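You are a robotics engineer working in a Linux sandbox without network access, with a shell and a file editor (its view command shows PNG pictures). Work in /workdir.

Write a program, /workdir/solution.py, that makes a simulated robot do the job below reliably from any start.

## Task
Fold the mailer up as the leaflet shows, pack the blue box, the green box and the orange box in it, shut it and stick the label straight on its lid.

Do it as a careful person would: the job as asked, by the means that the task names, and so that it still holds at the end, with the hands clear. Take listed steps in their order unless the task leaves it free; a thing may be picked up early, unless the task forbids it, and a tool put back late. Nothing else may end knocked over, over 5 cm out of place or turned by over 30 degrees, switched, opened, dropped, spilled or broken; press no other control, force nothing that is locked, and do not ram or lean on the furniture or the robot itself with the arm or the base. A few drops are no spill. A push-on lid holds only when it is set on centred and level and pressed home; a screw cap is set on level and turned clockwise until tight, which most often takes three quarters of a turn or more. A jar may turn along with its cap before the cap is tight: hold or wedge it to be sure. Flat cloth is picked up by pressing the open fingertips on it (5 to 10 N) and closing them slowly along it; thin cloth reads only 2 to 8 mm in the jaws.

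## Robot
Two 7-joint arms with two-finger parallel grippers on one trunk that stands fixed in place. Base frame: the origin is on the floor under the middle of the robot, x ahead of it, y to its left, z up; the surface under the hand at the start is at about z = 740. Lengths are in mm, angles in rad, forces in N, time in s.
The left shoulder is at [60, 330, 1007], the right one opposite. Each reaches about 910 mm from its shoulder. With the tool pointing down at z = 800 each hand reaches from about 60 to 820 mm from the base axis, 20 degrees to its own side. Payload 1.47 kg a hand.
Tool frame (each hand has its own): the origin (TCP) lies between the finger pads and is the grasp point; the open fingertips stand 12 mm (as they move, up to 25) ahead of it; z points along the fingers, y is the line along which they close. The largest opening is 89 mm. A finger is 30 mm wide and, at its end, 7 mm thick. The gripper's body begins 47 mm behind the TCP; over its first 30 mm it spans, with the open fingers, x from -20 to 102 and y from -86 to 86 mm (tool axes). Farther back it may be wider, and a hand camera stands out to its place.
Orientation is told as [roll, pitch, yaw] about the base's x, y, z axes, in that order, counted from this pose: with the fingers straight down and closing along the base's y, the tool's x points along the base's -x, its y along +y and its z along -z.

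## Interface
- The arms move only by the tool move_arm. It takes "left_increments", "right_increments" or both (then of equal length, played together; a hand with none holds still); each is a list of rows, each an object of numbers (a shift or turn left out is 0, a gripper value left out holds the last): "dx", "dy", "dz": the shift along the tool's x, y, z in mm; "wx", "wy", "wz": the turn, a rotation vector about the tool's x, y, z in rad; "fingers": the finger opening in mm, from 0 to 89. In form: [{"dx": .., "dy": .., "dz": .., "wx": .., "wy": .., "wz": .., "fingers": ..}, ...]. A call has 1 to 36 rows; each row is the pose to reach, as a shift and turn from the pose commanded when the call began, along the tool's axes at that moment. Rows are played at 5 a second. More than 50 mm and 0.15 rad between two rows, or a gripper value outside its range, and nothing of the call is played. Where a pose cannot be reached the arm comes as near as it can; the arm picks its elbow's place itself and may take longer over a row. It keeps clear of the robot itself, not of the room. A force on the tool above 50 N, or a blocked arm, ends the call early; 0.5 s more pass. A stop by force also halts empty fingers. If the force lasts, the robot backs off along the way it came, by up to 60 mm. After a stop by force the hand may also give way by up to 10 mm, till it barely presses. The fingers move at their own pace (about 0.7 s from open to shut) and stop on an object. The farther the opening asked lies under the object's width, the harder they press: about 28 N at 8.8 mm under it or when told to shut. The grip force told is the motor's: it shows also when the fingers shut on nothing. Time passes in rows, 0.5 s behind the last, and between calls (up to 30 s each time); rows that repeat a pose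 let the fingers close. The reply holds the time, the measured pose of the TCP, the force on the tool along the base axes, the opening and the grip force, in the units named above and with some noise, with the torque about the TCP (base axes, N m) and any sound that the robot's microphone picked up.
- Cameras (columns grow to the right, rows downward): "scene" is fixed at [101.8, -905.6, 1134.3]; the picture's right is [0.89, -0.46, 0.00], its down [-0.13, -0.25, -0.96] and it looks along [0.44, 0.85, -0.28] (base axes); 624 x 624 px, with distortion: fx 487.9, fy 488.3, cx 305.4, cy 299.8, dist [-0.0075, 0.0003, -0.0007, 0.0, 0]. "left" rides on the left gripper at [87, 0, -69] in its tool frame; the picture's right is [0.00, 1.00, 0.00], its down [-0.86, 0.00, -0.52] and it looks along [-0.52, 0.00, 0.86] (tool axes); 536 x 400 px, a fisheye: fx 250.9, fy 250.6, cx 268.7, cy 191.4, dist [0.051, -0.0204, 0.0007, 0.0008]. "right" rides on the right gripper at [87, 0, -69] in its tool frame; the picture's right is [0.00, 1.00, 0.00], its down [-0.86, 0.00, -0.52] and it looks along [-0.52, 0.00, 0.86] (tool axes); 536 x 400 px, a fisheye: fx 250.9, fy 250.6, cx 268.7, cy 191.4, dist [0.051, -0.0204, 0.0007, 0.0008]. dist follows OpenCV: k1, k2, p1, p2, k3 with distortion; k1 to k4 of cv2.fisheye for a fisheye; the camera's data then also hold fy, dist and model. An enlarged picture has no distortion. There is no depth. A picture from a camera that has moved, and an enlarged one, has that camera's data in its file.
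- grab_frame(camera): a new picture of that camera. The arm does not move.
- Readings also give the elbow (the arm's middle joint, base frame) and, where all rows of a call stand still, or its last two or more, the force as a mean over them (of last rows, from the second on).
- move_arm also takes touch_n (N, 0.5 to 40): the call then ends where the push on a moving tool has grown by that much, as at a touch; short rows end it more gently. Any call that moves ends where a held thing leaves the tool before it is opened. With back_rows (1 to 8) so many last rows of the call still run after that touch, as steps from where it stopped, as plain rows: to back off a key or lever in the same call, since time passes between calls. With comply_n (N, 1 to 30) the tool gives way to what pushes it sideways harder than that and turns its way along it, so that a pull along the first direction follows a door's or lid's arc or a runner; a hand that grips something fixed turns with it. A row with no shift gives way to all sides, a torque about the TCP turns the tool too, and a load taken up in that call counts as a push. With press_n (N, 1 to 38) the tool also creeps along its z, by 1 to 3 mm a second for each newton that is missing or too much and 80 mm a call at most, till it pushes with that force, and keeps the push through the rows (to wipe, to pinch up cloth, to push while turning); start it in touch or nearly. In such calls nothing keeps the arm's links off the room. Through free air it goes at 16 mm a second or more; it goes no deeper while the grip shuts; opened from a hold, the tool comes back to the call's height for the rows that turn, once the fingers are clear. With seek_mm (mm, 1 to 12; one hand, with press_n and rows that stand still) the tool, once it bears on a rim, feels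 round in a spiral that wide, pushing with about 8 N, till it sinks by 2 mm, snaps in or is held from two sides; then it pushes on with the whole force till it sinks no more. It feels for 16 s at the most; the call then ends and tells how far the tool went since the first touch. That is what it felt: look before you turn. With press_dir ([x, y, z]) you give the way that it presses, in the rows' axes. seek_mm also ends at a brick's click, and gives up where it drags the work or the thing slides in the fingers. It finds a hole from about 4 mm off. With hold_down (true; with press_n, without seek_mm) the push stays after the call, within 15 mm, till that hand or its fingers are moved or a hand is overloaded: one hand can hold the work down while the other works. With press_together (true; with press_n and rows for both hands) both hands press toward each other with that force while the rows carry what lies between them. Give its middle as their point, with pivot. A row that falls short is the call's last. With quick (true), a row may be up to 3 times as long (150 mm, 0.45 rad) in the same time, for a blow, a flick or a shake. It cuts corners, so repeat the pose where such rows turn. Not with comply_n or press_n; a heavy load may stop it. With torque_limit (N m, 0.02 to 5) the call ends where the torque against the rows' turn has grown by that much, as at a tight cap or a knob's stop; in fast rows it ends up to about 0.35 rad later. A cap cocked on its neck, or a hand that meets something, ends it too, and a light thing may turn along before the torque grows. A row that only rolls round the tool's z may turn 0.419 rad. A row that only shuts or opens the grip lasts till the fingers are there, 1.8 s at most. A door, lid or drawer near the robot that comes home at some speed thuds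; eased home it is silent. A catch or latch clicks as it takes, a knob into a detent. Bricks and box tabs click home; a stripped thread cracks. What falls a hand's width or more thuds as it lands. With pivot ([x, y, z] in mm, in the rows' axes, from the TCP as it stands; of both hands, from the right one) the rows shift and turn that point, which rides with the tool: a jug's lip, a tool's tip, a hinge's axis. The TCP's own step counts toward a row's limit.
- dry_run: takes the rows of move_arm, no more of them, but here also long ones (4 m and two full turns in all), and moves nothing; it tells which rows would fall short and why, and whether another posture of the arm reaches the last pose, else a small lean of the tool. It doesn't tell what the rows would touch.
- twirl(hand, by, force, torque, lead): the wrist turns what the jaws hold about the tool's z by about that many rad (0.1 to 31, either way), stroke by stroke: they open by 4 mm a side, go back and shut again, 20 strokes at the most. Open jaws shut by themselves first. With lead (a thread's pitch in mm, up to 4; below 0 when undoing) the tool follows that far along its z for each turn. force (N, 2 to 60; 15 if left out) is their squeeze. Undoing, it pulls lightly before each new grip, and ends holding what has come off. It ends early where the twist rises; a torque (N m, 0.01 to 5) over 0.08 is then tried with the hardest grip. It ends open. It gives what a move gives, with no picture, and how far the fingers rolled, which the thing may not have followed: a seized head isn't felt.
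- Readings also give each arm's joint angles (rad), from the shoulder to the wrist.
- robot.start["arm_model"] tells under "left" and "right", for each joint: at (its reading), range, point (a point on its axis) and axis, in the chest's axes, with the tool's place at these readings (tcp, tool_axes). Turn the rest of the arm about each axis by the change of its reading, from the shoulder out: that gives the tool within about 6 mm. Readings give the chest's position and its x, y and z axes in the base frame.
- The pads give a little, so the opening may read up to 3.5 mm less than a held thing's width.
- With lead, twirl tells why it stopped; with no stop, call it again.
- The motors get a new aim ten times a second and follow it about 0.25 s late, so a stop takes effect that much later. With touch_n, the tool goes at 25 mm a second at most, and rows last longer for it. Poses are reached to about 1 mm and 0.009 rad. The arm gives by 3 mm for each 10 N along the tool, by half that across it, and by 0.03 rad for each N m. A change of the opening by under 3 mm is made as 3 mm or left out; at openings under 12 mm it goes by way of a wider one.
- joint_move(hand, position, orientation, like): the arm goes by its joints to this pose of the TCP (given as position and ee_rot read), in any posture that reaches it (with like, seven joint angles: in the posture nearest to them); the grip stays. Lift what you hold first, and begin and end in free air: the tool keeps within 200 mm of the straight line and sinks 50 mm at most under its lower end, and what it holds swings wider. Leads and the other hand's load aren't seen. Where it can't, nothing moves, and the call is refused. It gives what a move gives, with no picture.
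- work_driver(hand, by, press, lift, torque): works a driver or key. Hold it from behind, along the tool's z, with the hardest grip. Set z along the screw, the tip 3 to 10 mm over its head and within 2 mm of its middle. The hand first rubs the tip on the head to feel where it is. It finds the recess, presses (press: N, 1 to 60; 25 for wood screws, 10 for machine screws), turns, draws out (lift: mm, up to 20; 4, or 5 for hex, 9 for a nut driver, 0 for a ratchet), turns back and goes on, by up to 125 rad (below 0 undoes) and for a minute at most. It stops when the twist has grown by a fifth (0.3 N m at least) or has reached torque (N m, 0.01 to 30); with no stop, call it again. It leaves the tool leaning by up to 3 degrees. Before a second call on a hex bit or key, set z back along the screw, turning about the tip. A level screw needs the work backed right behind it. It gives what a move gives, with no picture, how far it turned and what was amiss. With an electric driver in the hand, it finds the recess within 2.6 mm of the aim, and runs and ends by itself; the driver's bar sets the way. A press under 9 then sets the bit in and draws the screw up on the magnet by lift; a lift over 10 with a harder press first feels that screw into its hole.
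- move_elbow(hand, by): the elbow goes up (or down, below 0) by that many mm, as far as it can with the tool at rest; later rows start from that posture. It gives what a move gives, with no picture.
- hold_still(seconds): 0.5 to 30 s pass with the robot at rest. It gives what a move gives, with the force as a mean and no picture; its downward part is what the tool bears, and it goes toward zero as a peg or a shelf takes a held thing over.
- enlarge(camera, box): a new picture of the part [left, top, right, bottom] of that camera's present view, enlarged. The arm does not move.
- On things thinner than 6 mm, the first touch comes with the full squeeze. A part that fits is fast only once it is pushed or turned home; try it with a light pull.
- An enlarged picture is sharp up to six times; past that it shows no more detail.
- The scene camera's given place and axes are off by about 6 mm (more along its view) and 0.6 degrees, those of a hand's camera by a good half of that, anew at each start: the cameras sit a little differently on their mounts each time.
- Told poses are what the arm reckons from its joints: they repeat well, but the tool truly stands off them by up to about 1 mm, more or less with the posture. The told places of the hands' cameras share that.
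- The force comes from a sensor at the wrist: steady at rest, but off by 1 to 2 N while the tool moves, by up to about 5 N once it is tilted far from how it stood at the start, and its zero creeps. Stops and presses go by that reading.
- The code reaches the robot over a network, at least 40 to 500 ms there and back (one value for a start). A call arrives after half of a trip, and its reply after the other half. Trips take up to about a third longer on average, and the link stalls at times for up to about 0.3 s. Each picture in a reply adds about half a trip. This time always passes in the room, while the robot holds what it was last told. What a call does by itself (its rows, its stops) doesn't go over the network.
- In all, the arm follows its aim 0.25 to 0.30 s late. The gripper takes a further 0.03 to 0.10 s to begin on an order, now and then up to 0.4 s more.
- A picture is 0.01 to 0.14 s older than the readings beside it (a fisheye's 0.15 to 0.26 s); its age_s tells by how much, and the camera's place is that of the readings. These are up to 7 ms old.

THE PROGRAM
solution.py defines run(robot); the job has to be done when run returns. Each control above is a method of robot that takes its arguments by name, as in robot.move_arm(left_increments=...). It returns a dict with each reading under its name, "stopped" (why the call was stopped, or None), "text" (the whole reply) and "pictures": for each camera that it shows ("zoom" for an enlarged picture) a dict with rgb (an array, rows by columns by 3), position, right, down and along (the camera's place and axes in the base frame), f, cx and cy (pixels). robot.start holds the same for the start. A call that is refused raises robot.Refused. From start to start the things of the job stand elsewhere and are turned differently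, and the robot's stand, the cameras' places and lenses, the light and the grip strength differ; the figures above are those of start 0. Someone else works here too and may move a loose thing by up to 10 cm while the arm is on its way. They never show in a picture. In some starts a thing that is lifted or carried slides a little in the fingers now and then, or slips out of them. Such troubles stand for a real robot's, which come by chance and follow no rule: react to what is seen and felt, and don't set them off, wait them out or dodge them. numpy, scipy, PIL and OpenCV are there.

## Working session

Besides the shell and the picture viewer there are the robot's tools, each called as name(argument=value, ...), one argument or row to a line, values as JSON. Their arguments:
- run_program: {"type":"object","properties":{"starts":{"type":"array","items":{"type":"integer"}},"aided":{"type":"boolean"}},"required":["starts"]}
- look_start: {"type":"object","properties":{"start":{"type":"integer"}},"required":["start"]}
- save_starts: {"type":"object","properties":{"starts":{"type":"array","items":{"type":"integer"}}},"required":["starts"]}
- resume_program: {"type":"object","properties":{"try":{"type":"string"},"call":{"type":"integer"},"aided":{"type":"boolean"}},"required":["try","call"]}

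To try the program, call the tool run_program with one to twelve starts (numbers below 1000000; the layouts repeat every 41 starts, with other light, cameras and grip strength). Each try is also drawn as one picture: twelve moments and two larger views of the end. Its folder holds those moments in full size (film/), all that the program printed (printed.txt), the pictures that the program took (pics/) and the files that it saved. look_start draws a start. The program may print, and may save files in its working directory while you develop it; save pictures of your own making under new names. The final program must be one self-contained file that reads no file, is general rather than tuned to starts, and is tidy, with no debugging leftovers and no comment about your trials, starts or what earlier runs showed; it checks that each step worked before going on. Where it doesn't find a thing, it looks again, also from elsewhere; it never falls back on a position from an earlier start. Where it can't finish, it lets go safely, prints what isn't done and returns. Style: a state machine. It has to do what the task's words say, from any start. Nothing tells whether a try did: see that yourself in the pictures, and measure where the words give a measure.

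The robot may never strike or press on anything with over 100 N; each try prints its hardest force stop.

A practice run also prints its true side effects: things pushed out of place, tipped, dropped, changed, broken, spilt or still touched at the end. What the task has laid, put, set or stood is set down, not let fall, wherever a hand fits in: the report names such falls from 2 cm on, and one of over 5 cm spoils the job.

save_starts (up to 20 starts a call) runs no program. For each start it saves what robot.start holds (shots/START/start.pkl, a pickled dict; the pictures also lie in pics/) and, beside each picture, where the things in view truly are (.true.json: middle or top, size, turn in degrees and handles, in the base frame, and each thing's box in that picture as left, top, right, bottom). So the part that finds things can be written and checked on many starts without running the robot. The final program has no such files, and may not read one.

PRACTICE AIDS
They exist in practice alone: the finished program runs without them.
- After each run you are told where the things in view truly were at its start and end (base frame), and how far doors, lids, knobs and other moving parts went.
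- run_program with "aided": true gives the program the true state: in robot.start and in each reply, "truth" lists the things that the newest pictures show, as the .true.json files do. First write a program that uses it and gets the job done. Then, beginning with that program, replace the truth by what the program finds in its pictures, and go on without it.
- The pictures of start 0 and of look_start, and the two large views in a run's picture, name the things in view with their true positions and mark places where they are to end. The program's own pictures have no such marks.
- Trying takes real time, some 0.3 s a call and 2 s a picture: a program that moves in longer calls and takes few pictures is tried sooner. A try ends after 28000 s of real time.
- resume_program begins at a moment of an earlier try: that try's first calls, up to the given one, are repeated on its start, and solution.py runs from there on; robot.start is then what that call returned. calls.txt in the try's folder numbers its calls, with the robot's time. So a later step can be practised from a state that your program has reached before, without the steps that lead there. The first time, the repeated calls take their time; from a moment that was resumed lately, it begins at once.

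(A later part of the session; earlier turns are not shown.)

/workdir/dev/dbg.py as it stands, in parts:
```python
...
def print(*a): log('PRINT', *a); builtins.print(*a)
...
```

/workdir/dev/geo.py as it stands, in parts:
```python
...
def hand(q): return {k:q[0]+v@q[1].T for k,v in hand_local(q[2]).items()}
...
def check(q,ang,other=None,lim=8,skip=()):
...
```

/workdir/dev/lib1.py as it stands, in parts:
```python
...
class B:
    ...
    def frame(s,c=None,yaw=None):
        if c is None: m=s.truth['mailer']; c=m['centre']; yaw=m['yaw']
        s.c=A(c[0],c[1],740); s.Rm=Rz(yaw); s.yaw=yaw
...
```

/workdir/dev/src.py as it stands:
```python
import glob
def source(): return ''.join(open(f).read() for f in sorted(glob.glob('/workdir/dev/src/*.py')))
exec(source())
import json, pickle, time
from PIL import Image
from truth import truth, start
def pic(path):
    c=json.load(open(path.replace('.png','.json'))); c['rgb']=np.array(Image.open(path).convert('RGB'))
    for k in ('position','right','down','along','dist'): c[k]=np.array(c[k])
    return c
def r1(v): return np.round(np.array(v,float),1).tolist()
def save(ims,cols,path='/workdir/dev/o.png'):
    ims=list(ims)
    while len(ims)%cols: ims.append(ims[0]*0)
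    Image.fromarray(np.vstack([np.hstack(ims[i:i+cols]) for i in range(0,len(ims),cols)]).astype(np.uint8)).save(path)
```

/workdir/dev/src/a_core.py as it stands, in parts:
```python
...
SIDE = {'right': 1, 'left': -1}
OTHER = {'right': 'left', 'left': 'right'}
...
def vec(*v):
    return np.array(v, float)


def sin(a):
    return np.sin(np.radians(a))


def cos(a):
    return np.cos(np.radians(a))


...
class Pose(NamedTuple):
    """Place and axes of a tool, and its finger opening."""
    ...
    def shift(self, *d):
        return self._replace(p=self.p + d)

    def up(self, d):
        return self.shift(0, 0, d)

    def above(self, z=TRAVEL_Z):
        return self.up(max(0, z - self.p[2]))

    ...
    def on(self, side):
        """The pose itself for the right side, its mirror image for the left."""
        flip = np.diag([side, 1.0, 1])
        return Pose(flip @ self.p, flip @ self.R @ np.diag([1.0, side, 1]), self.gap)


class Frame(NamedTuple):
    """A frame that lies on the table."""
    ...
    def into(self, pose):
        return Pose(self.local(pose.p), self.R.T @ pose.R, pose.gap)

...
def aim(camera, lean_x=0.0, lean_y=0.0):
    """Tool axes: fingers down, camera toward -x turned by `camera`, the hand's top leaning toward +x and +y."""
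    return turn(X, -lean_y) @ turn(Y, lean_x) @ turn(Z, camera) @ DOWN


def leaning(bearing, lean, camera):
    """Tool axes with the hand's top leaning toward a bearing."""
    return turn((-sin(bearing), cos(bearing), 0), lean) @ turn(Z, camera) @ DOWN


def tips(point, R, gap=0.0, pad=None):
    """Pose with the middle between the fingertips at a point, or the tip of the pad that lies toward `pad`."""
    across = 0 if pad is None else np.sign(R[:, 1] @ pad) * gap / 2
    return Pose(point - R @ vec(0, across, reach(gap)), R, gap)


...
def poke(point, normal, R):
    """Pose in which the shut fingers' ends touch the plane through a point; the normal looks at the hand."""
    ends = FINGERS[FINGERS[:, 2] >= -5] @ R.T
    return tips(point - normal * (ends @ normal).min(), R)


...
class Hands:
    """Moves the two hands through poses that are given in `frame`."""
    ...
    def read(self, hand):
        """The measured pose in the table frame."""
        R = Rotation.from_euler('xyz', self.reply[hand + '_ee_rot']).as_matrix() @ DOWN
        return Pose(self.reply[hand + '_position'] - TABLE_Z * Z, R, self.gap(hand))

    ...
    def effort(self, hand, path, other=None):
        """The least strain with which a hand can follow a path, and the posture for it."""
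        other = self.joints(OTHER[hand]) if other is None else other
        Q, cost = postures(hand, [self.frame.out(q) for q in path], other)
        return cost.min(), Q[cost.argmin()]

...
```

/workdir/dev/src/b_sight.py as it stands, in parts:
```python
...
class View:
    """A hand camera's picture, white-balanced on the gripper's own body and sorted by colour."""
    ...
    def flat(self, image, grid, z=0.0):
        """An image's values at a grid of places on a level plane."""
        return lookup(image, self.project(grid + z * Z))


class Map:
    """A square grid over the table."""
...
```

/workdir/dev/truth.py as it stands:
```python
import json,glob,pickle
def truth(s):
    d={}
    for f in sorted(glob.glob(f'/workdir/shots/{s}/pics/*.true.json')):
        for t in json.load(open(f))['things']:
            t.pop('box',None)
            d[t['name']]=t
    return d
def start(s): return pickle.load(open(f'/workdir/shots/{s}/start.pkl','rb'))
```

```bash
cd /workdir; for f in s5 s6 e16 e17 e19 e20 e21; do echo "=== $f"; cat dev/$f.py; done
```

```text
=== s5
def wallgrip(s,g=0,z=24,Y=16): return mir(jaw(P((90,Y,z),aim(90,0,-26),0),g),s)
def roll3(b,s,Y=12,L=-26):
    w,o=HAND[s],HAND[-s]; q=b.at(o)
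    roll=lambda a:mir(about(mir(q,s),Ry(-a),(-93.2,0,0)),s)
    def strip(t,r=134): n=A(sin(t),0,-cos(t)); return mir(P(A(93.2+r*cos(t),Y,1.5+r*sin(t))+np.interp(t,(10,55),(16,6))*n,aim(90,35,L*t/80),0),s)
    def top(t2): p,n=inner(t2,48); return mir(poke(p+A(0,Y,0),n,aim(90,np.interp(t2,(0,90),(35,0)),L)),s)
    def two(x,z,xo=97): return mir(P((x,Y+4,z),aim(90,0,L),xo-x,(-1,0,0)),s)
    t0=mir(P((255,Y,28),aim(90,35),0),s); b.jump(w,up(t0,150),t0,strip(50),strip(80),top(85),two(84,14)); b.go(w,t0)
    b.go(o,*[roll(a) for a in (3,6,9,11,11)])
    b.go(w,mir(P((229,Y,26),aim(90,35),0),s),step=8)
    b.go(o,*[roll(a) for a in (8,5,2,0)],up(q,-2)); b.show(o,'down')
    b.go(w,*[strip(t) for t in range(20,81,4)],*[top(t) for t in range(0,86,10)],top(85)); b.show(w,'t85'); b.zoom((70*s,0,60),150)
    p=mir(b.at(w),s); p=p[0]+p[1][:,2]*tip(0)
    b.go(w,*[two(p[0],p[2],p[0]+g) for g in (10,20,30,40,50,60,60)],*[two(p[0],z,p[0]+60) for z in (78,72,66)],*[two(x,z) for x,z in ((42,58),(45,50),(50,42))],*[two(x,z) for x,z in ((55,36),(60,32),(65,30),(70,28))],*[two(x,28,96) for x in (75,80,84,85,85)],*[wallgrip(s,0,27)]*4); b.show(w,'pinch'); b.zoom((70*s,0,60),150)
    b.grip(w,14); b.go(w,*[b.at(w)]*7,press_n=20,press_dir=(0,0,-1)); b.show(w,'palm'); b.zoom((70*s,0,60),150)
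    sync(b,w,up(b.at(w),16))
def sync(b,h,q): b.go(h,q); b.cmd[h]=(b.pos(h),b.rot(h),q[2]); b.k[h]=0
=== s6
FING=np.array([(sx*x,sy*y,-z) for sx in (1,-1) for sy in (1,-1) for x,y,z in [(12,6,0)]+[(16,6,z) for z in range(4,46)]+[(8.5,11.5,z) for z in range(5,46)]],float)
def touch(o,u,n,L,D,R,pre=0):
    F=FING@R.T; F=F[F@u<=D]
    return P(A(*o)+u*(L-D)+n*(1.5-pre-(F@n).min()),R,0)
def wingR(beta,e=15): return tilted(-beta,90-e,-beta)
def wing(s,ph,pre=0,beta=30): return mir(touch((82,51.5,125),A(cos(ph),-sin(ph),0),A(sin(ph),cos(ph),0),61,18,wingR(beta),pre),s)
def tuckat(s,t,pre=0,X=35): return mir(touch((X,51.5,172),A(0,-sin(t),cos(t)),A(0,cos(t),sin(t)),64,16,aim(90,10,-np.interp(t,(30,150),(0,42))),pre),s)
def corner(s,g=0): return mir(jaw(P((90,-10,53),aim(90,0,-35),0),g),s)
def lidpt(a,s_,d=0): return A(0,51.5-s_*sin(a)-d*cos(a),72.4+s_*cos(a)-d*sin(a))
def wedge(s,a,g=48,tau=114,X=10):
    h=(180-tau)/2; depth=(g/2-1.5/cos(h))/np.tan(np.radians(h))
    q=P(A(X,51.5,172.1)+depth*A(0,-sin(h),-cos(h)),aim(180,0,h),g)
    return mir(about(q,Rx(a),(0,51.5,72.4)),s)
def holdcorner(b,s):
    h=HAND[s]; q=corner(s,30); b.jump(h,back(q,90),q); b.go(h,q); b.grip(h,0); b.go(h,up(corner(s),-5)); b.show(h,'corner')
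def letcorner(b,s): h=HAND[s]; b.go(h,corner(s)); b.grip(h,26); b.go(h,back(b.at(h),70))
def foldtuck(b,s,t0=14):
    w=HAND[s]; b.jump(w,up(tuckat(s,t0,-12),40),tuckat(s,t0),tuckat(s,90),tuckat(s,170)); b.go(w,tuckat(s,t0,-12))
    b.go(w,*[tuckat(s,t) for t in range(t0,91,8)]); b.show(w,90); b.zoom((0,30,130),150)
    b.go(w,*[tuckat(s,t) for t in range(98,171,8)],*[tuckat(s,170,8)]*25); b.show(w,170); b.zoom((0,30,130),150)
    b.go(w,*[tuckat(s,t) for t in range(162,80,-8)],up(tuckat(s,80,-10),60)); b.zoom((0,30,130),150)
def foldwing(b,s):
    w=HAND[s]; q=wing(s,0,-12); b.jump(w,shift(q,(90*s,0,60)),q,wing(s,90),wing(s,170)); b.go(w,shift(q,(40*s,0,0)),q)
    b.go(w,*[wing(s,t) for t in range(0,91,10)]); b.show(w,90); b.show(HAND[-s]); b.zoom((0,30,130),150)
    b.go(w,*[wing(s,t) for t in range(100,171,10)],*[wing(s,170,6)]*12); b.show(w,170); b.zoom((0,30,130),150)
    b.go(w,*[wing(s,t) for t in range(160,70,-10)],back(wing(s,80,-10),60)); b.zoom((0,30,130),150)
def rim(s): return mir(P((96,10,74),aim(90,28,0),0),s)
def lidpush(s,a,X=45,S=80,pre=0): return mir(poke(lidpt(a,S)+A(X,0,0)+A(0,cos(a),sin(a))*(1.5-pre),(0,cos(a),sin(a)),aim(90,25,0)),s)
def rim(s): return mir(P((96,10,74),aim(90,42,0),0),s)
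def straddle(s,a,s1,l2,tau,X=25,extra=0):
    p1=lidpt(a,s1,-1.5); t=a+tau; p2=lidpt(a,99.7)+A(0,-sin(t),cos(t))*l2+A(0,cos(t),sin(t))*1.5
    d=p1-p2; g=np.linalg.norm(d); lean=np.degrees(np.arctan2(d[2],d[1]))
    return mir(P(p1+A(X,0,0),aim(180,0,-lean),g+extra,(0,1,0)),s)
def shutting(s,a,extra=0): return straddle(s,a,np.interp(a,(0,45),(78,65)),np.interp(a,(0,45),(58,40)),np.interp(a,(10,45),(92,114)),extra=extra)
def rim(s,d=0): return mir(P((90.5,22,74-d),aim(90,55,0),30,(-1,0,0)),s)
def shutting(s,a,tau=114,extra=0,X=0): return straddle(s,a,np.interp(a,(0,45),(78,65)),np.interp(a,(0,45),(52,40)),tau,X,extra)
def onlid(s,a,g,lean,X=0): return mir(P(lidpt(a,65,-1.5)+A(X,0,0),aim(180,0,-lean),g,(0,1,0)),s)
def lidpress(s,a,pre=0): return mir(poke(lidpt(a,86,pre-1.5),(0,cos(a),sin(a)),aim(180,0,-8)),s)
def foldtuck(b,s,t0=6):
    w=HAND[s]; b.jump(w,up(tuckat(s,t0,-12),40),tuckat(s,t0),tuckat(s,90),tuckat(s,120)); b.go(w,tuckat(s,t0,-12))
    b.go(w,*[tuckat(s,t) for t in range(t0,121,8)],*[tuckat(s,118)]*3); b.show(w,118); b.zoom((0,30,130),150)
    b.go(w,*[tuckat(s,t) for t in range(110,40,-8)],up(tuckat(s,40,-10),60)); b.zoom((0,30,130),150)
=== e16
def run(robot):
    b=B(robot,237); b.frame((490,28),-90); b.cmd['left']=up(corner(-1),-5); q=b.cmd['left']; b.cmd['left']=(b.c+b.Rm@q[0],b.Rm@q[1],0); b.grip('right',0)
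    foldtuck(b,1); away(b,1,250)
    foldwing(b,1); b.by('right',(60,0,80)); letcorner(b,-1); away(b,-1); b.zoom((0,30,130),150); b.frame()
    holdcorner(b,1); b.grip('left',0)
    foldwing(b,-1); b.by('left',(-60,0,80)); b.frame((455,10),-90); b.go('right',corner(1),step=10); letcorner(b,1); b.zoom((0,30,130),150); b.frame()
    b.go('right',back(rim(1),70),up(rim(1),20),up(rim(1),4)); b.go('right',rim(1,8),step=3); b.show('right','rim')
    W=lambda a,t=114,e=0:shutting(-1,a,t,e); q=shift(W(0,94,8),(0,4,0))
    b.jump('left',(q[0]+A(0,-10,80),aim(0),q[2]),q,W(62)); b.go('left',up(q,50),q,W(0,100),W(0,108),W(0)); b.show('left',0); b.zoom((0,0,120),150)
    for A_ in ((5,10,15,20,25,30),(35,40,45,50),(53,56,59,62)):
        b.go('left',*[W(a) for a in A_]); b.show('left',A_[-1]); b.show('right'); b.zoom((0,0,100),130)
    b.go('left',*[onlid(-1,*v) for v in ((62,55,28),(62,70,20),(66,70,17),(70,70,15),(75,70,13),(80,70,12),(84,70,12))]); b.show('left',84); b.zoom((0,0,100),130)
    b.by('left',(0,0,40)); b.go('right',up(rim(1),30),back(up(rim(1),30),60)); b.grip('left',0); b.zoom((0,0,100),130)
    b.go('left',up(lidpress(-1,80),15),*[lidpress(-1,a) for a in (80,84,88,92)],*[lidpress(-1,92,4)]*25); b.show('left',92); b.zoom((0,0,100),130)
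    b.by('left',(0,0,80)); b.zoom((0,0,70),130); b.r.hold_still(seconds=20); b.zoom((0,0,70),130)
=== e17
def run(robot):
    b=B(robot,288); b.frame((454,10),-90); q=rim(1,8); b.cmd['right']=(b.c+b.Rm@q[0],b.Rm@q[1],30)
    over=lambda z,g,lean=8:mir(P((0,55,z),aim(180,0,lean),g,(0,1,0)),-1)
    W=lambda a,t=114,e=0:straddle(-1,a,np.interp(a,(0,45),(78,65)),40,t,0,e)
    b.jump('left',over(225,36),W(0),W(30),W(62),onlid(-1,84,70,12))
    b.go('left',*[over(z,36) for z in range(215,169,-5)],over(165,38),over(160,39),W(0)); b.show('left',0); b.zoom((0,0,120),150)
    for A_ in ((5,10,15,20,25,30),(35,40,45,50),(53,56,59,62)):
        b.go('left',*[W(a) for a in A_]); b.show('left',A_[-1]); b.show('right'); b.zoom((0,0,100),130)
    b.go('left',*[onlid(-1,*v) for v in ((62,55,28),(62,70,20),(66,70,17),(70,70,15),(75,70,13),(80,70,12),(84,70,12))]); b.show('left',84); b.zoom((0,0,100),130)
    b.by('left',(0,0,40)); b.go('right',up(rim(1),30),back(up(rim(1),30),60)); b.grip('left',0); b.zoom((0,0,100),130)
    b.go('left',up(lidpress(-1,80),15),*[lidpress(-1,a) for a in (80,84,88,92)],*[lidpress(-1,92,4)]*25); b.show('left',92); b.zoom((0,0,100),130)
    b.by('left',(0,0,80)); b.zoom((0,0,70),130); b.r.hold_still(seconds=20); b.zoom((0,0,70),130)
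=== e19
def run(robot):
    b=B(robot,311); b.frame((0,0),0)
    b.go('left',high(b.at('left'))); b.by('left',(0,250,0))
    b.frame((445,-289),-123)
    pin=lambda y,z,g,be=20,x=0:P((x,y,z),aim(180,0,be-90),g)
    b.jump('right',pin(-75,80,16),pin(-26,60,16)); b.go('right',pin(-55,62,16),pin(-26,60,16)); b.zoom((0,0,60),90)
    b.grip('right',0); b.show('right','pinch'); b.zoom((0,0,60),90); lab(b)
    b.go('right',pin(-27,68,0),step=2); b.show('right','8'); b.zoom((0,0,60),90); lab(b)
    b.go('right',pin(-28,80,0),step=3); b.show('right','20'); b.zoom((0,0,60),90); lab(b)
    b.go('right',pin(-32,110,0),step=5); b.show('right','50'); b.zoom((0,0,90),90); lab(b)
    b.go('right',pin(-50,150,0),step=15); b.show('right','90'); b.zoom((0,-20,140),90); lab(b)
    b.frame((456,10),-90)
    b.go('right',pin(-26,150,0,20,20),step=20); b.zoom((20,0,130),90); lab(b)
    q=viewpose((20,0,90),150,25,210); b.jump('left',q); peek(b,'left')
=== e20
def run(robot):
    b=B(robot,333); b.frame((456,10),-90); b.cmd['right']=jaw(b.cmd['right'],0); b.truth['label']={}
    pin=lambda y,z,g,be=20,x=20:P((x,y,z),aim(180,0,be-90),g)
    b.go('right',pin(-20,106,0),step=15); peek(b,'left',106)
    b.go('right',pin(-20,100,0),pin(-22,94,0),step=3); b.show('right'); peek(b,'left',94)
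    b.go('right',pin(-24,88,0),pin(-25,83,0),step=3); b.show('right'); peek(b,'left',83); b.zoom((20,0,80),80)
    dab=lambda x,y,z:P((x,y,z),aim(0,-10,5),0)
    b.jump('left',dab(20,18,100)); b.go('left',dab(20,18,76),dab(20,18,69),step=3); b.show('left'); b.zoom((20,0,80),80); lab(b)
    b.grip('right',10); b.show('right'); b.zoom((20,0,80),80); lab(b)
    b.go('right',pin(-34,85,10),step=3); b.show('right'); b.zoom((20,0,80),80); lab(b)
    b.go('right',pin(-50,88,10),step=3); b.show('right'); b.zoom((20,0,80),80); lab(b)
    b.go('right',pin(-80,110,10)); b.go('right',pin(-60,200,10,45,150)); b.zoom((20,0,80),80); lab(b)
    b.go('left',dab(20,-28,68),step=5); b.show('left'); b.go('left',dab(20,-28,110)); b.zoom((20,0,80),80); lab(b)
    q=viewpose((20,0,72),150,25,190); b.jump('left',q); peek(b,'left')
=== e21
def run(robot):
    robot=Spy(robot); H=Hands(robot); mounts={h:np.zeros(6) for h in OTHER}
    V=[View(robot.start['pictures'][h],h,89,mounts[h]) for h in OTHER]
    _,f=spot_mailer(V,{}); c=f.points((0,60,0)); c[0]=min(c[0],500)
    rest=lambda s:Pose(vec(330,-480*s,350),aim(0),89)
    def shot(h,q):
        H.fly(h,q); H.go(h,q,q); V.append(View(robot.grab_frame(camera=h)['pictures'][h],h,89,mounts[h]))
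    H.fly('left',rest(-1))
    for s,h in HAND.items():
        shot(h,eye(vec(380,-200*s,0),180,88,440))
        for b in (-60,90): shot(h,eye(c,180+b*s,70,430))
        H.fly(h,rest(s))
    g,_,n=fit_mailer(V,f,{},calibrate=True); m=robot.truth['mailer']
    log(r1(np.array(g)-[*m['centre'][:2],m['yaw']]),n,robot.t,robot.n,{h:r1(mounts[h]*[1,1,1,57,57,57]) for h in mounts})
```

```bash
cd /workdir; cat dev/geo.py; ls runs/057_start1/pics | head -30; cd dev; python -c "
from src import *
t=truth(1)
for k,v in t.items(): print(k,{a:b for a,b in v.items() if a in('centre','size','yaw','top')}) if 'mailer ' not in k else 0
"
```

```text
import numpy as np, cv2, re
src=open('/workdir/dev/lib1.py').read()
exec(re.sub(r"_log=.*\ndef print.*\n","",src))
EAR=[(90,54.3),(133.5,54.3),(137.5,58.3),(137.5,103.5),(112.5,118),(90,119.3)]
WING=[(82,125),(91,126),(100,129),(113,136),(126,148),(143,167),(143,193),(82,214)]
def rect(x0,x1,y0,y1): return [(x0,y0),(x1,y0),(x1,y1),(x0,y1)]
def fl(p,sx=1,sy=1): return [(sx*x,sy*y) for x,y in p]
T={'base':(None,None,None,rect(-93.2,93.2,-51.5,51.5)),
 'fw':('base',(0,-51.5),(-1,0),rect(-90,90,-122,-51.5)),'bw':('base',(0,51.5),(1,0),rect(-90,90,51.5,122.4)),
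 'lid':('bw',(0,122.4),(1,0),rect(-82,82,122.4,222.1)),'tf':('lid',(0,222.1),(1,0),[(-78,222.1),(78,222.1),(78,270),(73,281),(62,286),(-62,286),(-73,281),(-78,270)])}
for n,s in (('r',1),('l',-1)):
    T[n+'fe']=('fw',(90*s,0),(0,-s),fl(EAR,s,-1)); T[n+'be']=('bw',(90*s,0),(0,-s),fl(EAR,s)); T[n+'lw']=('lid',(82*s,0),(0,-s),fl(WING,s))
    T[n+'ow']=('base',(93.2*s,0),(0,-s),fl(rect(93.2,164.3,-52.8,52.8),s)); T[n+'wt']=(n+'ow',(164.3*s,0),(0,-s),fl(rect(164.3,171,-48.7,48.7),s))
    T[n+'iw']=(n+'wt',(171*s,0),(0,-s),fl([(171,-48.7),(239.5,-45.8),(242.5,-9),(242.5,9),(239.5,45.8),(171,48.7)],s))
def panels(ang):
    F={}
    for n,(par,pt,ax,poly) in T.items():
        if par is None: F[n]=(np.eye(3),np.zeros(3)); continue
        R,t=F[par]; Q=rv(A(*ax,0)*np.radians(ang.get(n,0))); c=A(*pt,1.5)
        F[n]=(R@Q,t+R@(c-Q@c))
    return F
def on(ang,n,x,y,z=1.5): R,t=panels(ang)[n]; return R@A(x,y,z)+t
def _box(x,y,z,s=4):
    g=[np.linspace(a,b,max(2,int(abs(b-a)/s)+2)) for a,b in (x,y,z)]
    P=np.stack(np.meshgrid(*g,indexing='ij'),-1); m=np.ones(P.shape[:3],bool); m[1:-1,1:-1,1:-1]=False
    return P[m]
def _bar(a,b,w,r,s=4):
    a,b=A(*a),A(*b); L=np.linalg.norm(b-a); u=(b-a)/L; B=_box((-w,w),(-r,r),(-r*.5,L+r*.5),s)
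    return np.stack([B[:,0],a[0]+B[:,2]*u[0]+B[:,1]*u[1],a[1]+B[:,2]*u[1]-B[:,1]*u[0]],-1)
_c={}
def hand_local(g):
    g=round(g)
    if g in _c: return _c[g]
    t=tip(g); H={}; h=g/2
    d=np.arcsin((h-9)/55)-np.radians(40.2); el=A(35,-91)+A(49*np.cos(d)+18*np.sin(d),-49*np.sin(d)+18*np.cos(d))
    f=np.vstack([_box((-12,12),(h,h+6),(t-4,t),3),_box((-16,16),(h,h+6),(t-45,t-4),3),_box((-8.5,8.5),(h+6,h+11.5),(t-45,t-5),3)])
    k=np.vstack([_bar((h+11,t-46),(h+26,t-61),11,6),_bar((h+26,t-61),el,7,5),_bar(el,(35,-91),7,5),_bar((h+11,t-46),(20,-76),10,4)])
    m=A(1,-1,1); H['f+']=f; H['f-']=f*m; H['kn']=np.vstack([k,k*m])
    b=_box((-1,1),(-1,1),(0,1),0.1); w=np.minimum(1,b[:,2]*2.2)
    H['body']=np.stack([b[:,0]*(20+14*w),b[:,1]*(48-8*b[:,2]**2),-47-93*b[:,2]],-1)
    a=np.linspace(0,2*np.pi,24)[:,None]; z=np.linspace(-140,-290,16)[None]
    H['wrist']=np.stack([42*np.cos(a)+0*z,42*np.sin(a)+0*z,z+0*a],-1).reshape(-1,3)
    H['box']=_box((-55,-32),(-17,17),(-115,-70),6)
    cb=_bar((32,-128),(92,-88),7,7,6)[:,[1,0,2]]
    H['cam']=np.vstack([_box((77,110),(-15,15),(-100,-60),6),cb])
    _c[g]=H; return H
def hand(q): return {k:q[0]+v@q[1].T for k,v in hand_local(q[2]).items()}
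def pdist(P,poly):
    V=np.array(poly,float); E=np.roll(V,-1,0)-V; D=P[:,None]-V
    t=np.clip((D*E).sum(-1)/(E*E).sum(-1),0,1); d=np.linalg.norm(D-t[...,None]*E,axis=-1).min(1)
    cr=E[:,0]*D[...,1]-E[:,1]*D[...,0]; ins=(cr>=0).all(1)|(cr<=0).all(1)
    return np.where(ins,0,d)
def check(q,ang,other=None,lim=8,skip=()):
    H=hand(q); out=[]
    for n,(R,t) in panels(ang).items():
        for k,Pn in H.items():
            if n in skip or (n,k[0]) in skip: continue
            L=(Pn-t)@R; m=abs(L[:,2]-1.5)<lim+2
            if not m.any(): continue
            L=L[m]; d=np.hypot(pdist(L[:,:2],T[n][3]),np.maximum(abs(L[:,2]-1.5)-1.5,0)).min()
            if d<lim: out.append('%s/%s %.0f'%(k,n,d))
    for k,Pn in H.items():
        if Pn[:,2].min()<lim: out.append('%s/table %.0f'%(k,Pn[:,2].min()))
    if other is not None:
        from scipy.spatial import cKDTree
        O=hand(other)
        best=min((cKDTree(v).query(w)[0].min(),k,j) for k,v in O.items() for j,w in H.items())
        if best[0]<30: out.append('%s/OTHER-%s %.0f'%(best[2],best[1],best[0]))
    return out
def draw(items,view=(30,35),s=1.1,size=380,cols=4,centre=(30,0,70),out='/workdir/dev/o.png'):
    ims=[]
    for qs,ang in items:
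        for v in (view if isinstance(view,list) else [view]):
            az,el=v; d=A(sin(az)*cos(el),-cos(az)*cos(el),sin(el)); ex=A(cos(az),sin(az),0); ey=np.cross(d,ex)
            pr=lambda P:np.stack([size/2+s*(P-centre)@ex,size/2-s*(P-centre)@ey],-1)
            im=np.full((size,size,3),255,np.uint8); pts=[];col=[]
            for n,(R,t) in panels(ang).items():
                V=np.array(T[n][3],float); g=np.stack(np.meshgrid(*[np.arange(V[:,i].min(),V[:,i].max()+.1,1) for i in (0,1)]),-1).reshape(-1,2); g=g[pdist(g,V)==0]
                Pn=np.c_[g,np.full(len(g),1.5)]@R.T+t; pts.append(Pn); col.append(np.tile(A(90,150,200)*(.6+.4*abs(R[:,2]@A(.3,-.5,.8))),(len(g),1)))
                for a,b in zip(V,np.roll(V,-1,0)):
                    e=np.c_[np.linspace(a,b,150),np.full(150,1.5)]@R.T+t+d; pts.append(e); col.append(np.zeros((150,3)))
            for i,q in enumerate(qs):
                for k,Pn in hand(q).items(): pts.append(Pn); col.append(np.tile({'f':(0,0,200),'k':(0,130,0),'c':(200,0,0)}.get(k[0],(150,150,150)),(len(Pn),1)))
            Pn=np.vstack(pts); C=np.vstack(col); o=np.argsort(Pn@d); u=pr(Pn[o]).astype(int); m=(u>=0).all(1)&(u<size-1).all(1); u=u[m]; C=C[o][m]
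            u4=(u[:,None]+np.array([(0,0),(1,0),(0,1),(1,1)])).reshape(-1,2); im[u4[:,1],u4[:,0]]=np.repeat(C,4,0)
            ims.append(im)
    while len(ims)%cols: ims.append(ims[0]*0)
    cv2.imwrite(out,np.vstack([np.hstack(ims[i:i+cols]) for i in range(0,len(ims),cols)]))
from scipy.spatial import cKDTree
def cloud(ang,skip=()):
    out=[]
    for n,(R,t) in panels(ang).items():
        if n in skip: continue
        V=np.array(T[n][3],float); g=np.stack(np.meshgrid(*[np.arange(V[:,i].min(),V[:,i].max()+.1,3) for i in (0,1)]),-1).reshape(-1,2); g=g[pdist(g,V)==0]
        g=np.vstack([g]+[np.linspace(a,b,40) for a,b in zip(V,np.roll(V,-1,0))])
        out.append(np.c_[g,np.full(len(g),1.5)]@R.T+t)
    return np.vstack(out)
def room(q,tree,parts=('kn','body','box','cam','wrist')):
    H=hand(q); Pn=np.vstack([H[k][::3] for k in parts])
    return min(tree.query(Pn,distance_upper_bound=31.5)[0].min()-1.5,Pn[:,2].min(),30)
000_left.json
000_left.png
000_right.json
000_right.png
000_scene.json
000_scene.png
009_right.json
009_right.png
013_right.json
013_right.png
018_right.json
018_right.png
026_left.json
026_left.png
030_left.json
030_left.png
035_left.json
035_left.png
mailer {'centre': [494.0, -115.0, 741.0], 'size': [186.0, 103.0, 3.0], 'yaw': -33.0}
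blue box {'centre': [450.0, 351.0, 748.0], 'size': [84.0, 42.0, 17.0], 'yaw': 19.0}
green box {'centre': [568.0, 275.0, 748.0], 'size': [70.0, 40.0, 16.0], 'yaw': 18.0}
orange box {'centre': [408.0, 198.0, 748.0], 'size': [60.0, 38.0, 16.0], 'yaw': -169.0}
label {'centre': [446.0, -440.0, 800.0], 'size': [56.0, 76.0, 0.0], 'yaw': -70.0}
```

```bash
cd /workdir/dev; cat > v4.py <<'E'
from src import *
ims=[]
for s in (1,5,7,13,17,20,24,31):
    fs=sorted(glob.glob(f'../runs/057_start{s}/pics/*.png')); fs=[f for f in fs if 'scene' not in f]
    area=Map(100,1000,-650,750,3)
    acc=np.zeros(area.grid.shape); best=np.full(area.grid.shape[:2],-1.)
    for f in fs:
        p=pic(f); h='left' if 'left' in f else 'right'; v=View(p,h,89,np.zeros(6))
        ok=v.flat(v.valid,area.grid)>0.99; d=v.place-area.grid; w=ok*d[...,2]/np.linalg.norm(d,axis=-1)**3
        rgb=np.stack([v.flat(p['rgb'][...,i],area.grid) for i in range(3)],-1)*130/v.level
        m=w>best; acc[m]=rgb[m]; best[m]=w[m]
    ims.append(np.clip(acc,0,255).transpose(1,0,2)[::-1,::-1])
save(ims,3)
E
python v4.py
```

```text
(no output)
```

View /workdir/dev/o.png

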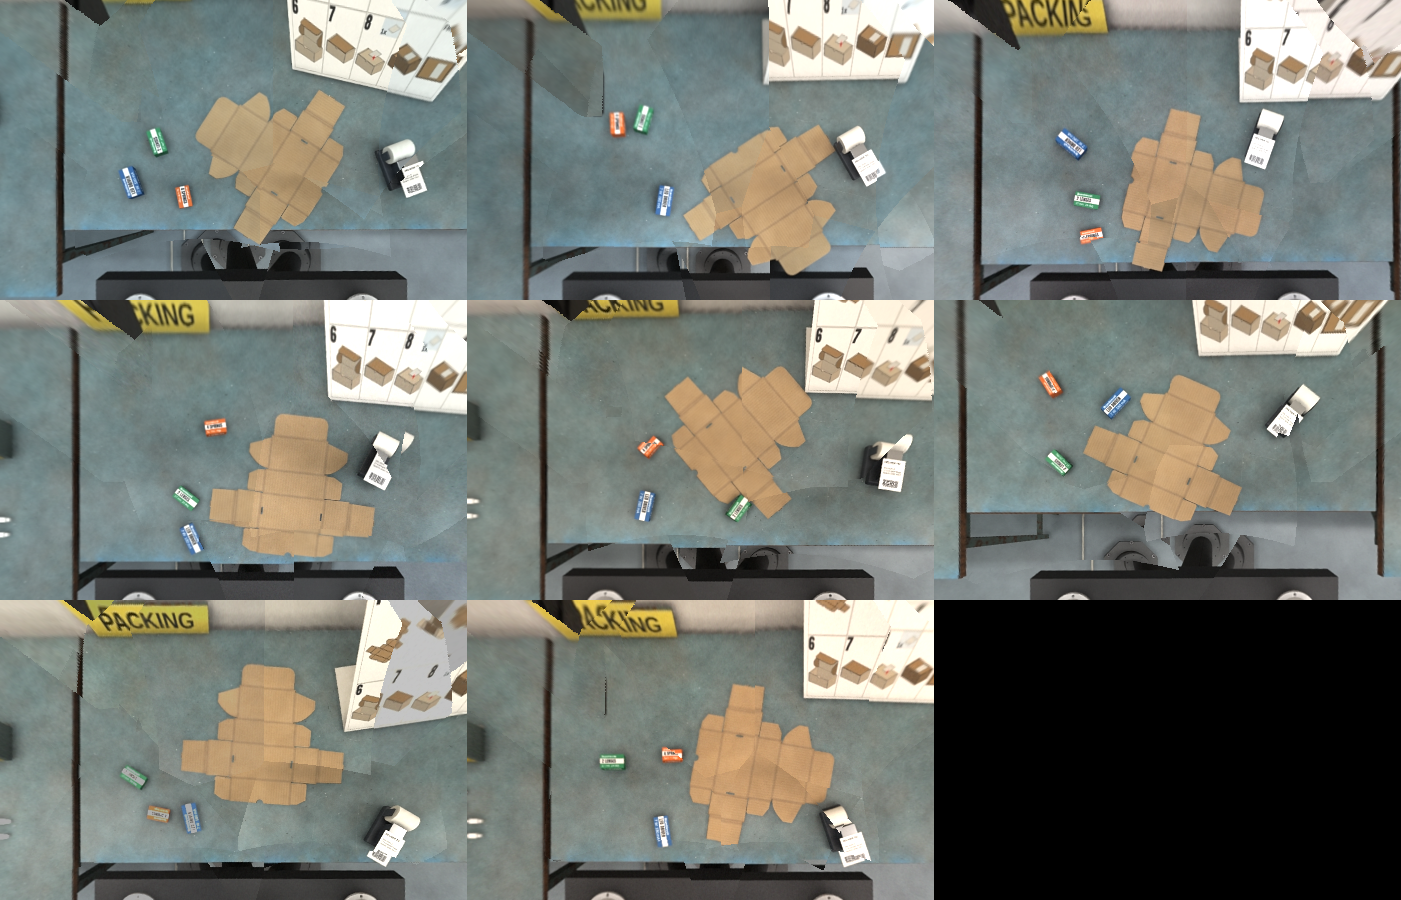

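```bash
cd /workdir/dev; cat > t11.py <<'E'
from src import *
from multiprocessing import Pool
class Flap(NamedTuple):
    hinge: tuple; bearing: float; length: float; camera: float
    @property
    def out(self): return vec(cos(self.bearing), sin(self.bearing), 0)
    def along(self, a): return self.out*cos(a)+Z*sin(a)
    def under(self, a): return self.out*sin(a)-Z*cos(a)
    def hooked(self, a, lean, bite): return tips(vec(*self.hinge,0)+self.along(a)*(self.length-bite), leaning(self.bearing,lean,self.camera),70,self.out)
    def pushed(self, a, lean, depth=21, bite=0):
        R=leaning(self.bearing,lean,self.camera); edge=vec(*self.hinge,1.5)+self.along(a)*self.length+1.5*self.under(a)
        if a+lean<90: return tips(edge+depth*R[:,2]+(self.out*cos(lean)-Z*sin(lean))*(11.5-bite),R)
        return poke(edge-self.along(a)*depth,self.under(a),R)
class Fake:
    def __init__(s,n): s.start=start(n)
def one(n):
    t=truth(n); m=t['mailer']; H=Hands(Fake(n)); H.frame=Frame(*m['centre'][:2],m['yaw']); res=[]
    rest={h:H.effort(h,[H.frame.into(Pose(vec(330,-480*SIDE[h],350),aim(0),89))])[1] for h in OTHER}
    for h in OTHER:
        for s in (1,-1):
            for hb in (180,135,90):
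                hold=tips(vec(-25,34,3),leaning(hb,25,hb-180)).on(s)
                c1,Q=H.effort(OTHER[h],[hold.above(),hold],rest[h])
                if c1>10: continue
                for T in (20,8):
                    f=Flap((40,-51.5),-90,71,180)
                    path=[q.on(s) for q in (f.hooked(0,3.5,-6).above(),f.hooked(0,3.5,-6),f.hooked(58,min(T,14),6),f.pushed(15,T).shift(0,-10,45),f.pushed(15,T),f.pushed(144,T))]
                    c2,_=H.effort(h,path,Q); res.append((round(max(c1,c2),1),h[0],s,hb,T))
    res.sort(); return n,r1(H.frame),res[:2]
t0=time.time()
with Pool(8) as p:
    for r in p.imap(one,range(40)): print(*r)
print(time.time()-t0)
E
nproc; OMP_NUM_THREADS=1 python t11.py
```

```text
2
0 [548.0, 49.0, -75.0] [(np.float64(0.0), 'l', -1, 180, 8), (np.float64(0.0), 'r', 1, 135, 8)]
1 [494.0, -115.0, -33.0] [(np.float64(0.0), 'r', -1, 90, 8), (np.float64(0.0), 'r', 1, 90, 8)]
2 [397.0, 21.0, -94.0] [(np.float64(0.6), 'l', -1, 90, 8), (np.float64(0.6), 'l', -1, 135, 8)]
3 [378.0, -86.0, -112.0] [(np.float64(0.0), 'l', -1, 90, 8), (np.float64(0.0), 'l', -1, 135, 8)]
4 [456.0, 66.0, -86.0] [(np.float64(0.0), 'r', 1, 90, 8), (np.float64(0.0), 'r', 1, 135, 8)]
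5 [449.0, -124.0, 123.0] [(np.float64(0.0), 'l', 1, 135, 8), (np.float64(0.0), 'l', 1, 135, 20)]
6 [423.0, -71.0, -83.0] [(np.float64(0.5), 'l', -1, 90, 8), (np.float64(0.5), 'l', -1, 90, 20)]
7 [430.0, 51.0, 165.0] [(np.float64(0.0), 'l', -1, 90, 8), (np.float64(0.0), 'l', -1, 90, 20)]
8 [334.0, -147.0, -108.0] [(np.float64(0.0), 'l', -1, 90, 8), (np.float64(0.0), 'l', -1, 135, 8)]
9 [439.0, -26.0, -113.0] [(np.float64(0.0), 'l', -1, 90, 8), (np.float64(0.0), 'l', -1, 135, 8)]
10 [642.0, 75.0, 108.0] [(np.float64(37.5), 'l', 1, 90, 8), (np.float64(37.5), 'l', 1, 135, 8)]
11 [508.0, -95.0, 7.0] [(np.float64(0.0), 'r', 1, 90, 8), (np.float64(0.0), 'r', 1, 90, 20)]
12 [434.0, 20.0, -87.0] [(np.float64(0.0), 'r', 1, 90, 8), (np.float64(0.0), 'r', 1, 135, 8)]
13 [358.0, -124.0, -96.0] [(np.float64(0.0), 'l', -1, 90, 8), (np.float64(0.0), 'l', -1, 135, 8)]
14 [506.0, -58.0, 160.0] [(np.float64(0.0), 'l', -1, 90, 8), (np.float64(0.0), 'l', -1, 90, 20)]
15 [403.0, 83.0, -106.0] [(np.float64(0.4), 'r', 1, 135, 8), (np.float64(0.4), 'r', 1, 135, 20)]
16 [443.0, 128.0, 156.0] [(np.float64(0.0), 'l', -1, 135, 20), (np.float64(0.1), 'l', -1, 135, 8)]
17 [553.0, -28.0, -140.0] [(np.float64(0.0), 'l', -1, 90, 8), (np.float64(0.0), 'l', -1, 90, 20)]
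18 [584.0, 103.0, -35.0] [(np.float64(0.0), 'r', -1, 90, 8), (np.float64(0.0), 'r', -1, 90, 20)]
19 [478.0, -91.0, 159.0] [(np.float64(0.0), 'l', -1, 90, 8), (np.float64(0.0), 'l', -1, 90, 20)]
20 [485.0, 66.0, -113.0] [(np.float64(0.0), 'l', -1, 90, 8), (np.float64(0.0), 'l', -1, 135, 8)]
21 [416.0, -112.0, -47.0] [(np.float64(1.5), 'r', 1, 90, 8), (np.float64(1.5), 'r', 1, 135, 8)]
22 [447.0, -53.0, -114.0] [(np.float64(0.0), 'l', -1, 90, 8), (np.float64(0.0), 'l', -1, 135, 8)]
23 [557.0, -158.0, -31.0] [(np.float64(0.0), 'r', 1, 90, 8), (np.float64(0.0), 'r', 1, 90, 20)]
24 [512.0, -38.0, -94.0] [(np.float64(0.0), 'l', -1, 135, 8), (np.float64(0.0), 'l', -1, 135, 20)]
25 [640.0, 14.0, 53.0] [(np.float64(29.5), 'r', -1, 90, 8), (np.float64(29.5), 'r', -1, 135, 8)]
26 [509.0, -77.0, 93.0] [(np.float64(0.0), 'r', -1, 90, 8), (np.float64(0.0), 'r', -1, 180, 8)]
27 [518.0, 43.0, -96.0] [(np.float64(0.0), 'l', -1, 135, 8), (np.float64(0.0), 'l', -1, 180, 8)]
28 [549.0, -107.0, -45.0] [(np.float64(0.0), 'r', 1, 90, 8), (np.float64(0.0), 'r', 1, 90, 20)]
29 [604.0, 1.0, 175.0] [(np.float64(0.0), 'l', -1, 90, 8), (np.float64(0.0), 'l', -1, 90, 20)]
30 [457.0, 5.0, -180.0] [(np.float64(0.0), 'l', -1, 90, 8), (np.float64(0.0), 'l', -1, 90, 20)]
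31 [507.0, -55.0, 170.0] [(np.float64(0.0), 'l', -1, 90, 8), (np.float64(0.0), 'l', -1, 90, 20)]
32 [549.0, -23.0, -63.0] [(np.float64(0.0), 'l', -1, 180, 8), (np.float64(0.0), 'r', 1, 135, 8)]
33 [470.0, -177.0, -47.0] [(np.float64(0.1), 'r', 1, 90, 8), (np.float64(0.1), 'r', 1, 135, 8)]
34 [345.0, -142.0, -101.0] [(np.float64(0.0), 'l', -1, 90, 8), (np.float64(0.0), 'l', -1, 135, 8)]
35 [450.0, -102.0, -95.0] [(np.float64(0.0), 'l', -1, 90, 8), (np.float64(0.0), 'l', -1, 135, 8)]
36 [585.0, -248.0, 45.0] [(np.float64(0.0), 'r', -1, 135, 8), (np.float64(0.0), 'r', -1, 135, 20)]
37 [450.0, 59.0, -104.0] [(np.float64(0.4), 'l', -1, 90, 8), (np.float64(0.4), 'l', -1, 135, 8)]
38 [464.0, -34.0, -50.0] [(np.float64(0.0), 'r', -1, 90, 8), (np.float64(0.0), 'r', 1, 90, 8)]
39 [379.0, -92.0, -65.0] [(np.float64(0.4), 'l', -1, 180, 8), (np.float64(1.3), 'l', -1, 180, 20)]
56.35994029045105
```

```bash
cd /workdir/dev; cat > g2.py <<'E'
from src import *
import geo
NAME={'front':'fw','back':'bw','lid':'lid','tuck':'tf'}
for h in 'rl':
    for a,b in (('front ear','fe'),('back ear','be'),('wing','lw'),('outer','ow'),('top','wt'),('inner','iw')): NAME[{'r':'right ','l':'left '}[h]+a]=h+b
def chk(q,ang,other=None,lim=8,skip=()): return geo.check(tuple(q),{NAME.get(k,k):v for k,v in ang.items()},other and tuple(other),lim,skip)
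def apart(a,b):
    A=np.vstack(list(geo.hand(tuple(a)).values()))[::2]; B=np.vstack(list(geo.hand(tuple(b)).values()))[::2]
    return round(geo.cKDTree(A).query(B)[0].min())
E
cat > t12.py <<'E'
from g2 import *
exec(open('t11.py').read().split('class Fake')[0].split('Pool\n')[1])
for name,f,hp,hbs,to,Ts in (('fw',Flap((40,-51.5),-90,71,180),(-25,34),(180,135,90),144,(20,8)),('tf',Flap((30,222.1),90,64,180),(-40,160),(180,225,270),120,(8,))):
  for hb in hbs:
    for cam in (0,90,180,270):
        hold=tips(vec(*hp,3),leaning(hb,25,cam))
        out=[]
        for T in Ts:
            path=[f.hooked(0,3.5,-6),f.hooked(0,3.5,-6).up(100),f.hooked(30,6,10),f.hooked(58,min(T,14),6),f.pushed(15,T),f.pushed(90,T),f.pushed(to,T)]
            out.append(min(apart(hold,q) for q in path))
        print(name,hb,cam,out,[c for a in (90,to) for c in chk(hold,{name:a},skip=('base','lid')) if 'table' not in c])
print('ear')
f=Flap((90,81),0,47.5,90)
for wc in (90,270):
  f=f._replace(camera=wc)
  print(wc,[(a,chk(q,{'fw':86,'tf':59,'rbe':a},skip=('rbe','bw'))) for a,q in ((0,f.hooked(0,3.5,-6)),(58,f.hooked(58,14,6)),(24,f.pushed(24,26)),(90,f.pushed(90,26)),(170,f.pushed(170,26)))])
  for hp in ((-10,34),(-20,20),(-40,30)):
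    for cam in (0,90,270):
        hold=tips(vec(*hp,3),leaning(180,25,cam))
        print(wc,hp,cam,min(apart(hold,q) for q in (f.hooked(0,3.5,-6),f.hooked(58,14,6),f.pushed(90,26),f.pushed(170,26))),[c for c in chk(hold,{'fw':86,'tf':59,'lbe':90},lim=12,skip=('base',)) if 'table' not in c])
E
python t12.py
```

```text
fw 180 0 [35, 28] ['f+/bw 6', 'kn/fw 4', 'f+/bw 6']
fw 180 90 [35, 21] ['cam/fw 1', 'f+/bw 2', 'f-/bw 4', 'f+/bw 2', 'f-/bw 4']
fw 180 180 [9, 1] ['f-/bw 6', 'kn/fw 4', 'f-/bw 6']
fw 180 270 [35, 21] ['f+/bw 4', 'f-/bw 2', 'f+/bw 4', 'f-/bw 2']
fw 135 0 [45, 33] ['f+/bw 5', 'f+/bw 5']
fw 135 90 [28, 28] ['f+/bw 0', 'f-/bw 1', 'f+/bw 0', 'f-/bw 1']
fw 135 180 [31, 17] ['f-/bw 5', 'f-/bw 5']
fw 135 270 [42, 31] ['f+/bw 1', 'f-/bw 0', 'f+/bw 1', 'f-/bw 0']
fw 90 0 [31, 19] ['f+/bw 4', 'f+/bw 4']
fw 90 90 [4, 2] ['f+/bw 0', 'f-/bw 0', 'f+/bw 0', 'f-/bw 0']
fw 90 180 [31, 19] ['f-/bw 4', 'f-/bw 4']
fw 90 270 [33, 19] ['f+/bw 0', 'f-/bw 0', 'f+/bw 0', 'f-/bw 0']
tf 180 0 [31] ['kn/tf 2', 'kn/tf 0']
tf 180 90 [27] []
tf 180 180 [2] ['kn/tf 2', 'kn/tf 0']
tf 180 270 [27] []
tf 225 0 [37] []
tf 225 90 [38] []
tf 225 180 [12] []
tf 225 270 [32] []
tf 270 0 [22] []
tf 270 90 [22] []
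tf 270 180 [22] []
tf 270 270 [2] []
ear
90 [(0, ['f+/table 4', 'f-/table -0']), (58, []), (24, ['f+/table -4', 'f-/table -7']), (90, []), (170, ['f-/table 7'])]
90 (-10, 34) 0 35 ['f+/bw 6']
90 (-10, 34) 90 33 ['cam/fw 1', 'f+/bw 2', 'f-/bw 4', 'body/lbe 5']
90 (-10, 34) 270 33 ['f+/bw 4', 'f-/bw 2', 'body/lbe 5']
90 (-20, 20) 0 51 []
90 (-20, 20) 90 50 ['cam/fw 1']
90 (-20, 20) 270 50 []
90 (-40, 30) 0 61 ['f+/bw 10', 'body/lbe 10']
90 (-40, 30) 90 58 ['cam/fw 1', 'f+/bw 6', 'f-/bw 7', 'cam/lfe 4', 'body/lbe 12']
90 (-40, 30) 270 58 ['f+/bw 7', 'f-/bw 6', 'body/lbe 12']
270 [(0, ['f+/table -0', 'f-/table 4']), (58, []), (24, ['f+/table -7', 'f-/table -4']), (90, []), (170, ['f+/table 7'])]
270 (-10, 34) 0 35 ['f+/bw 6']
270 (-10, 34) 90 33 ['cam/fw 1', 'f+/bw 2', 'f-/bw 4', 'body/lbe 5']
270 (-10, 34) 270 33 ['f+/bw 4', 'f-/bw 2', 'body/lbe 5']
270 (-20, 20) 0 51 []
270 (-20, 20) 90 50 ['cam/fw 1']
270 (-20, 20) 270 50 []
270 (-40, 30) 0 61 ['f+/bw 10', 'body/lbe 10']
270 (-40, 30) 90 58 ['cam/fw 1', 'f+/bw 6', 'f-/bw 7', 'cam/lfe 4', 'body/lbe 12']
270 (-40, 30) 270 58 ['f+/bw 7', 'f-/bw 6', 'body/lbe 12']
```

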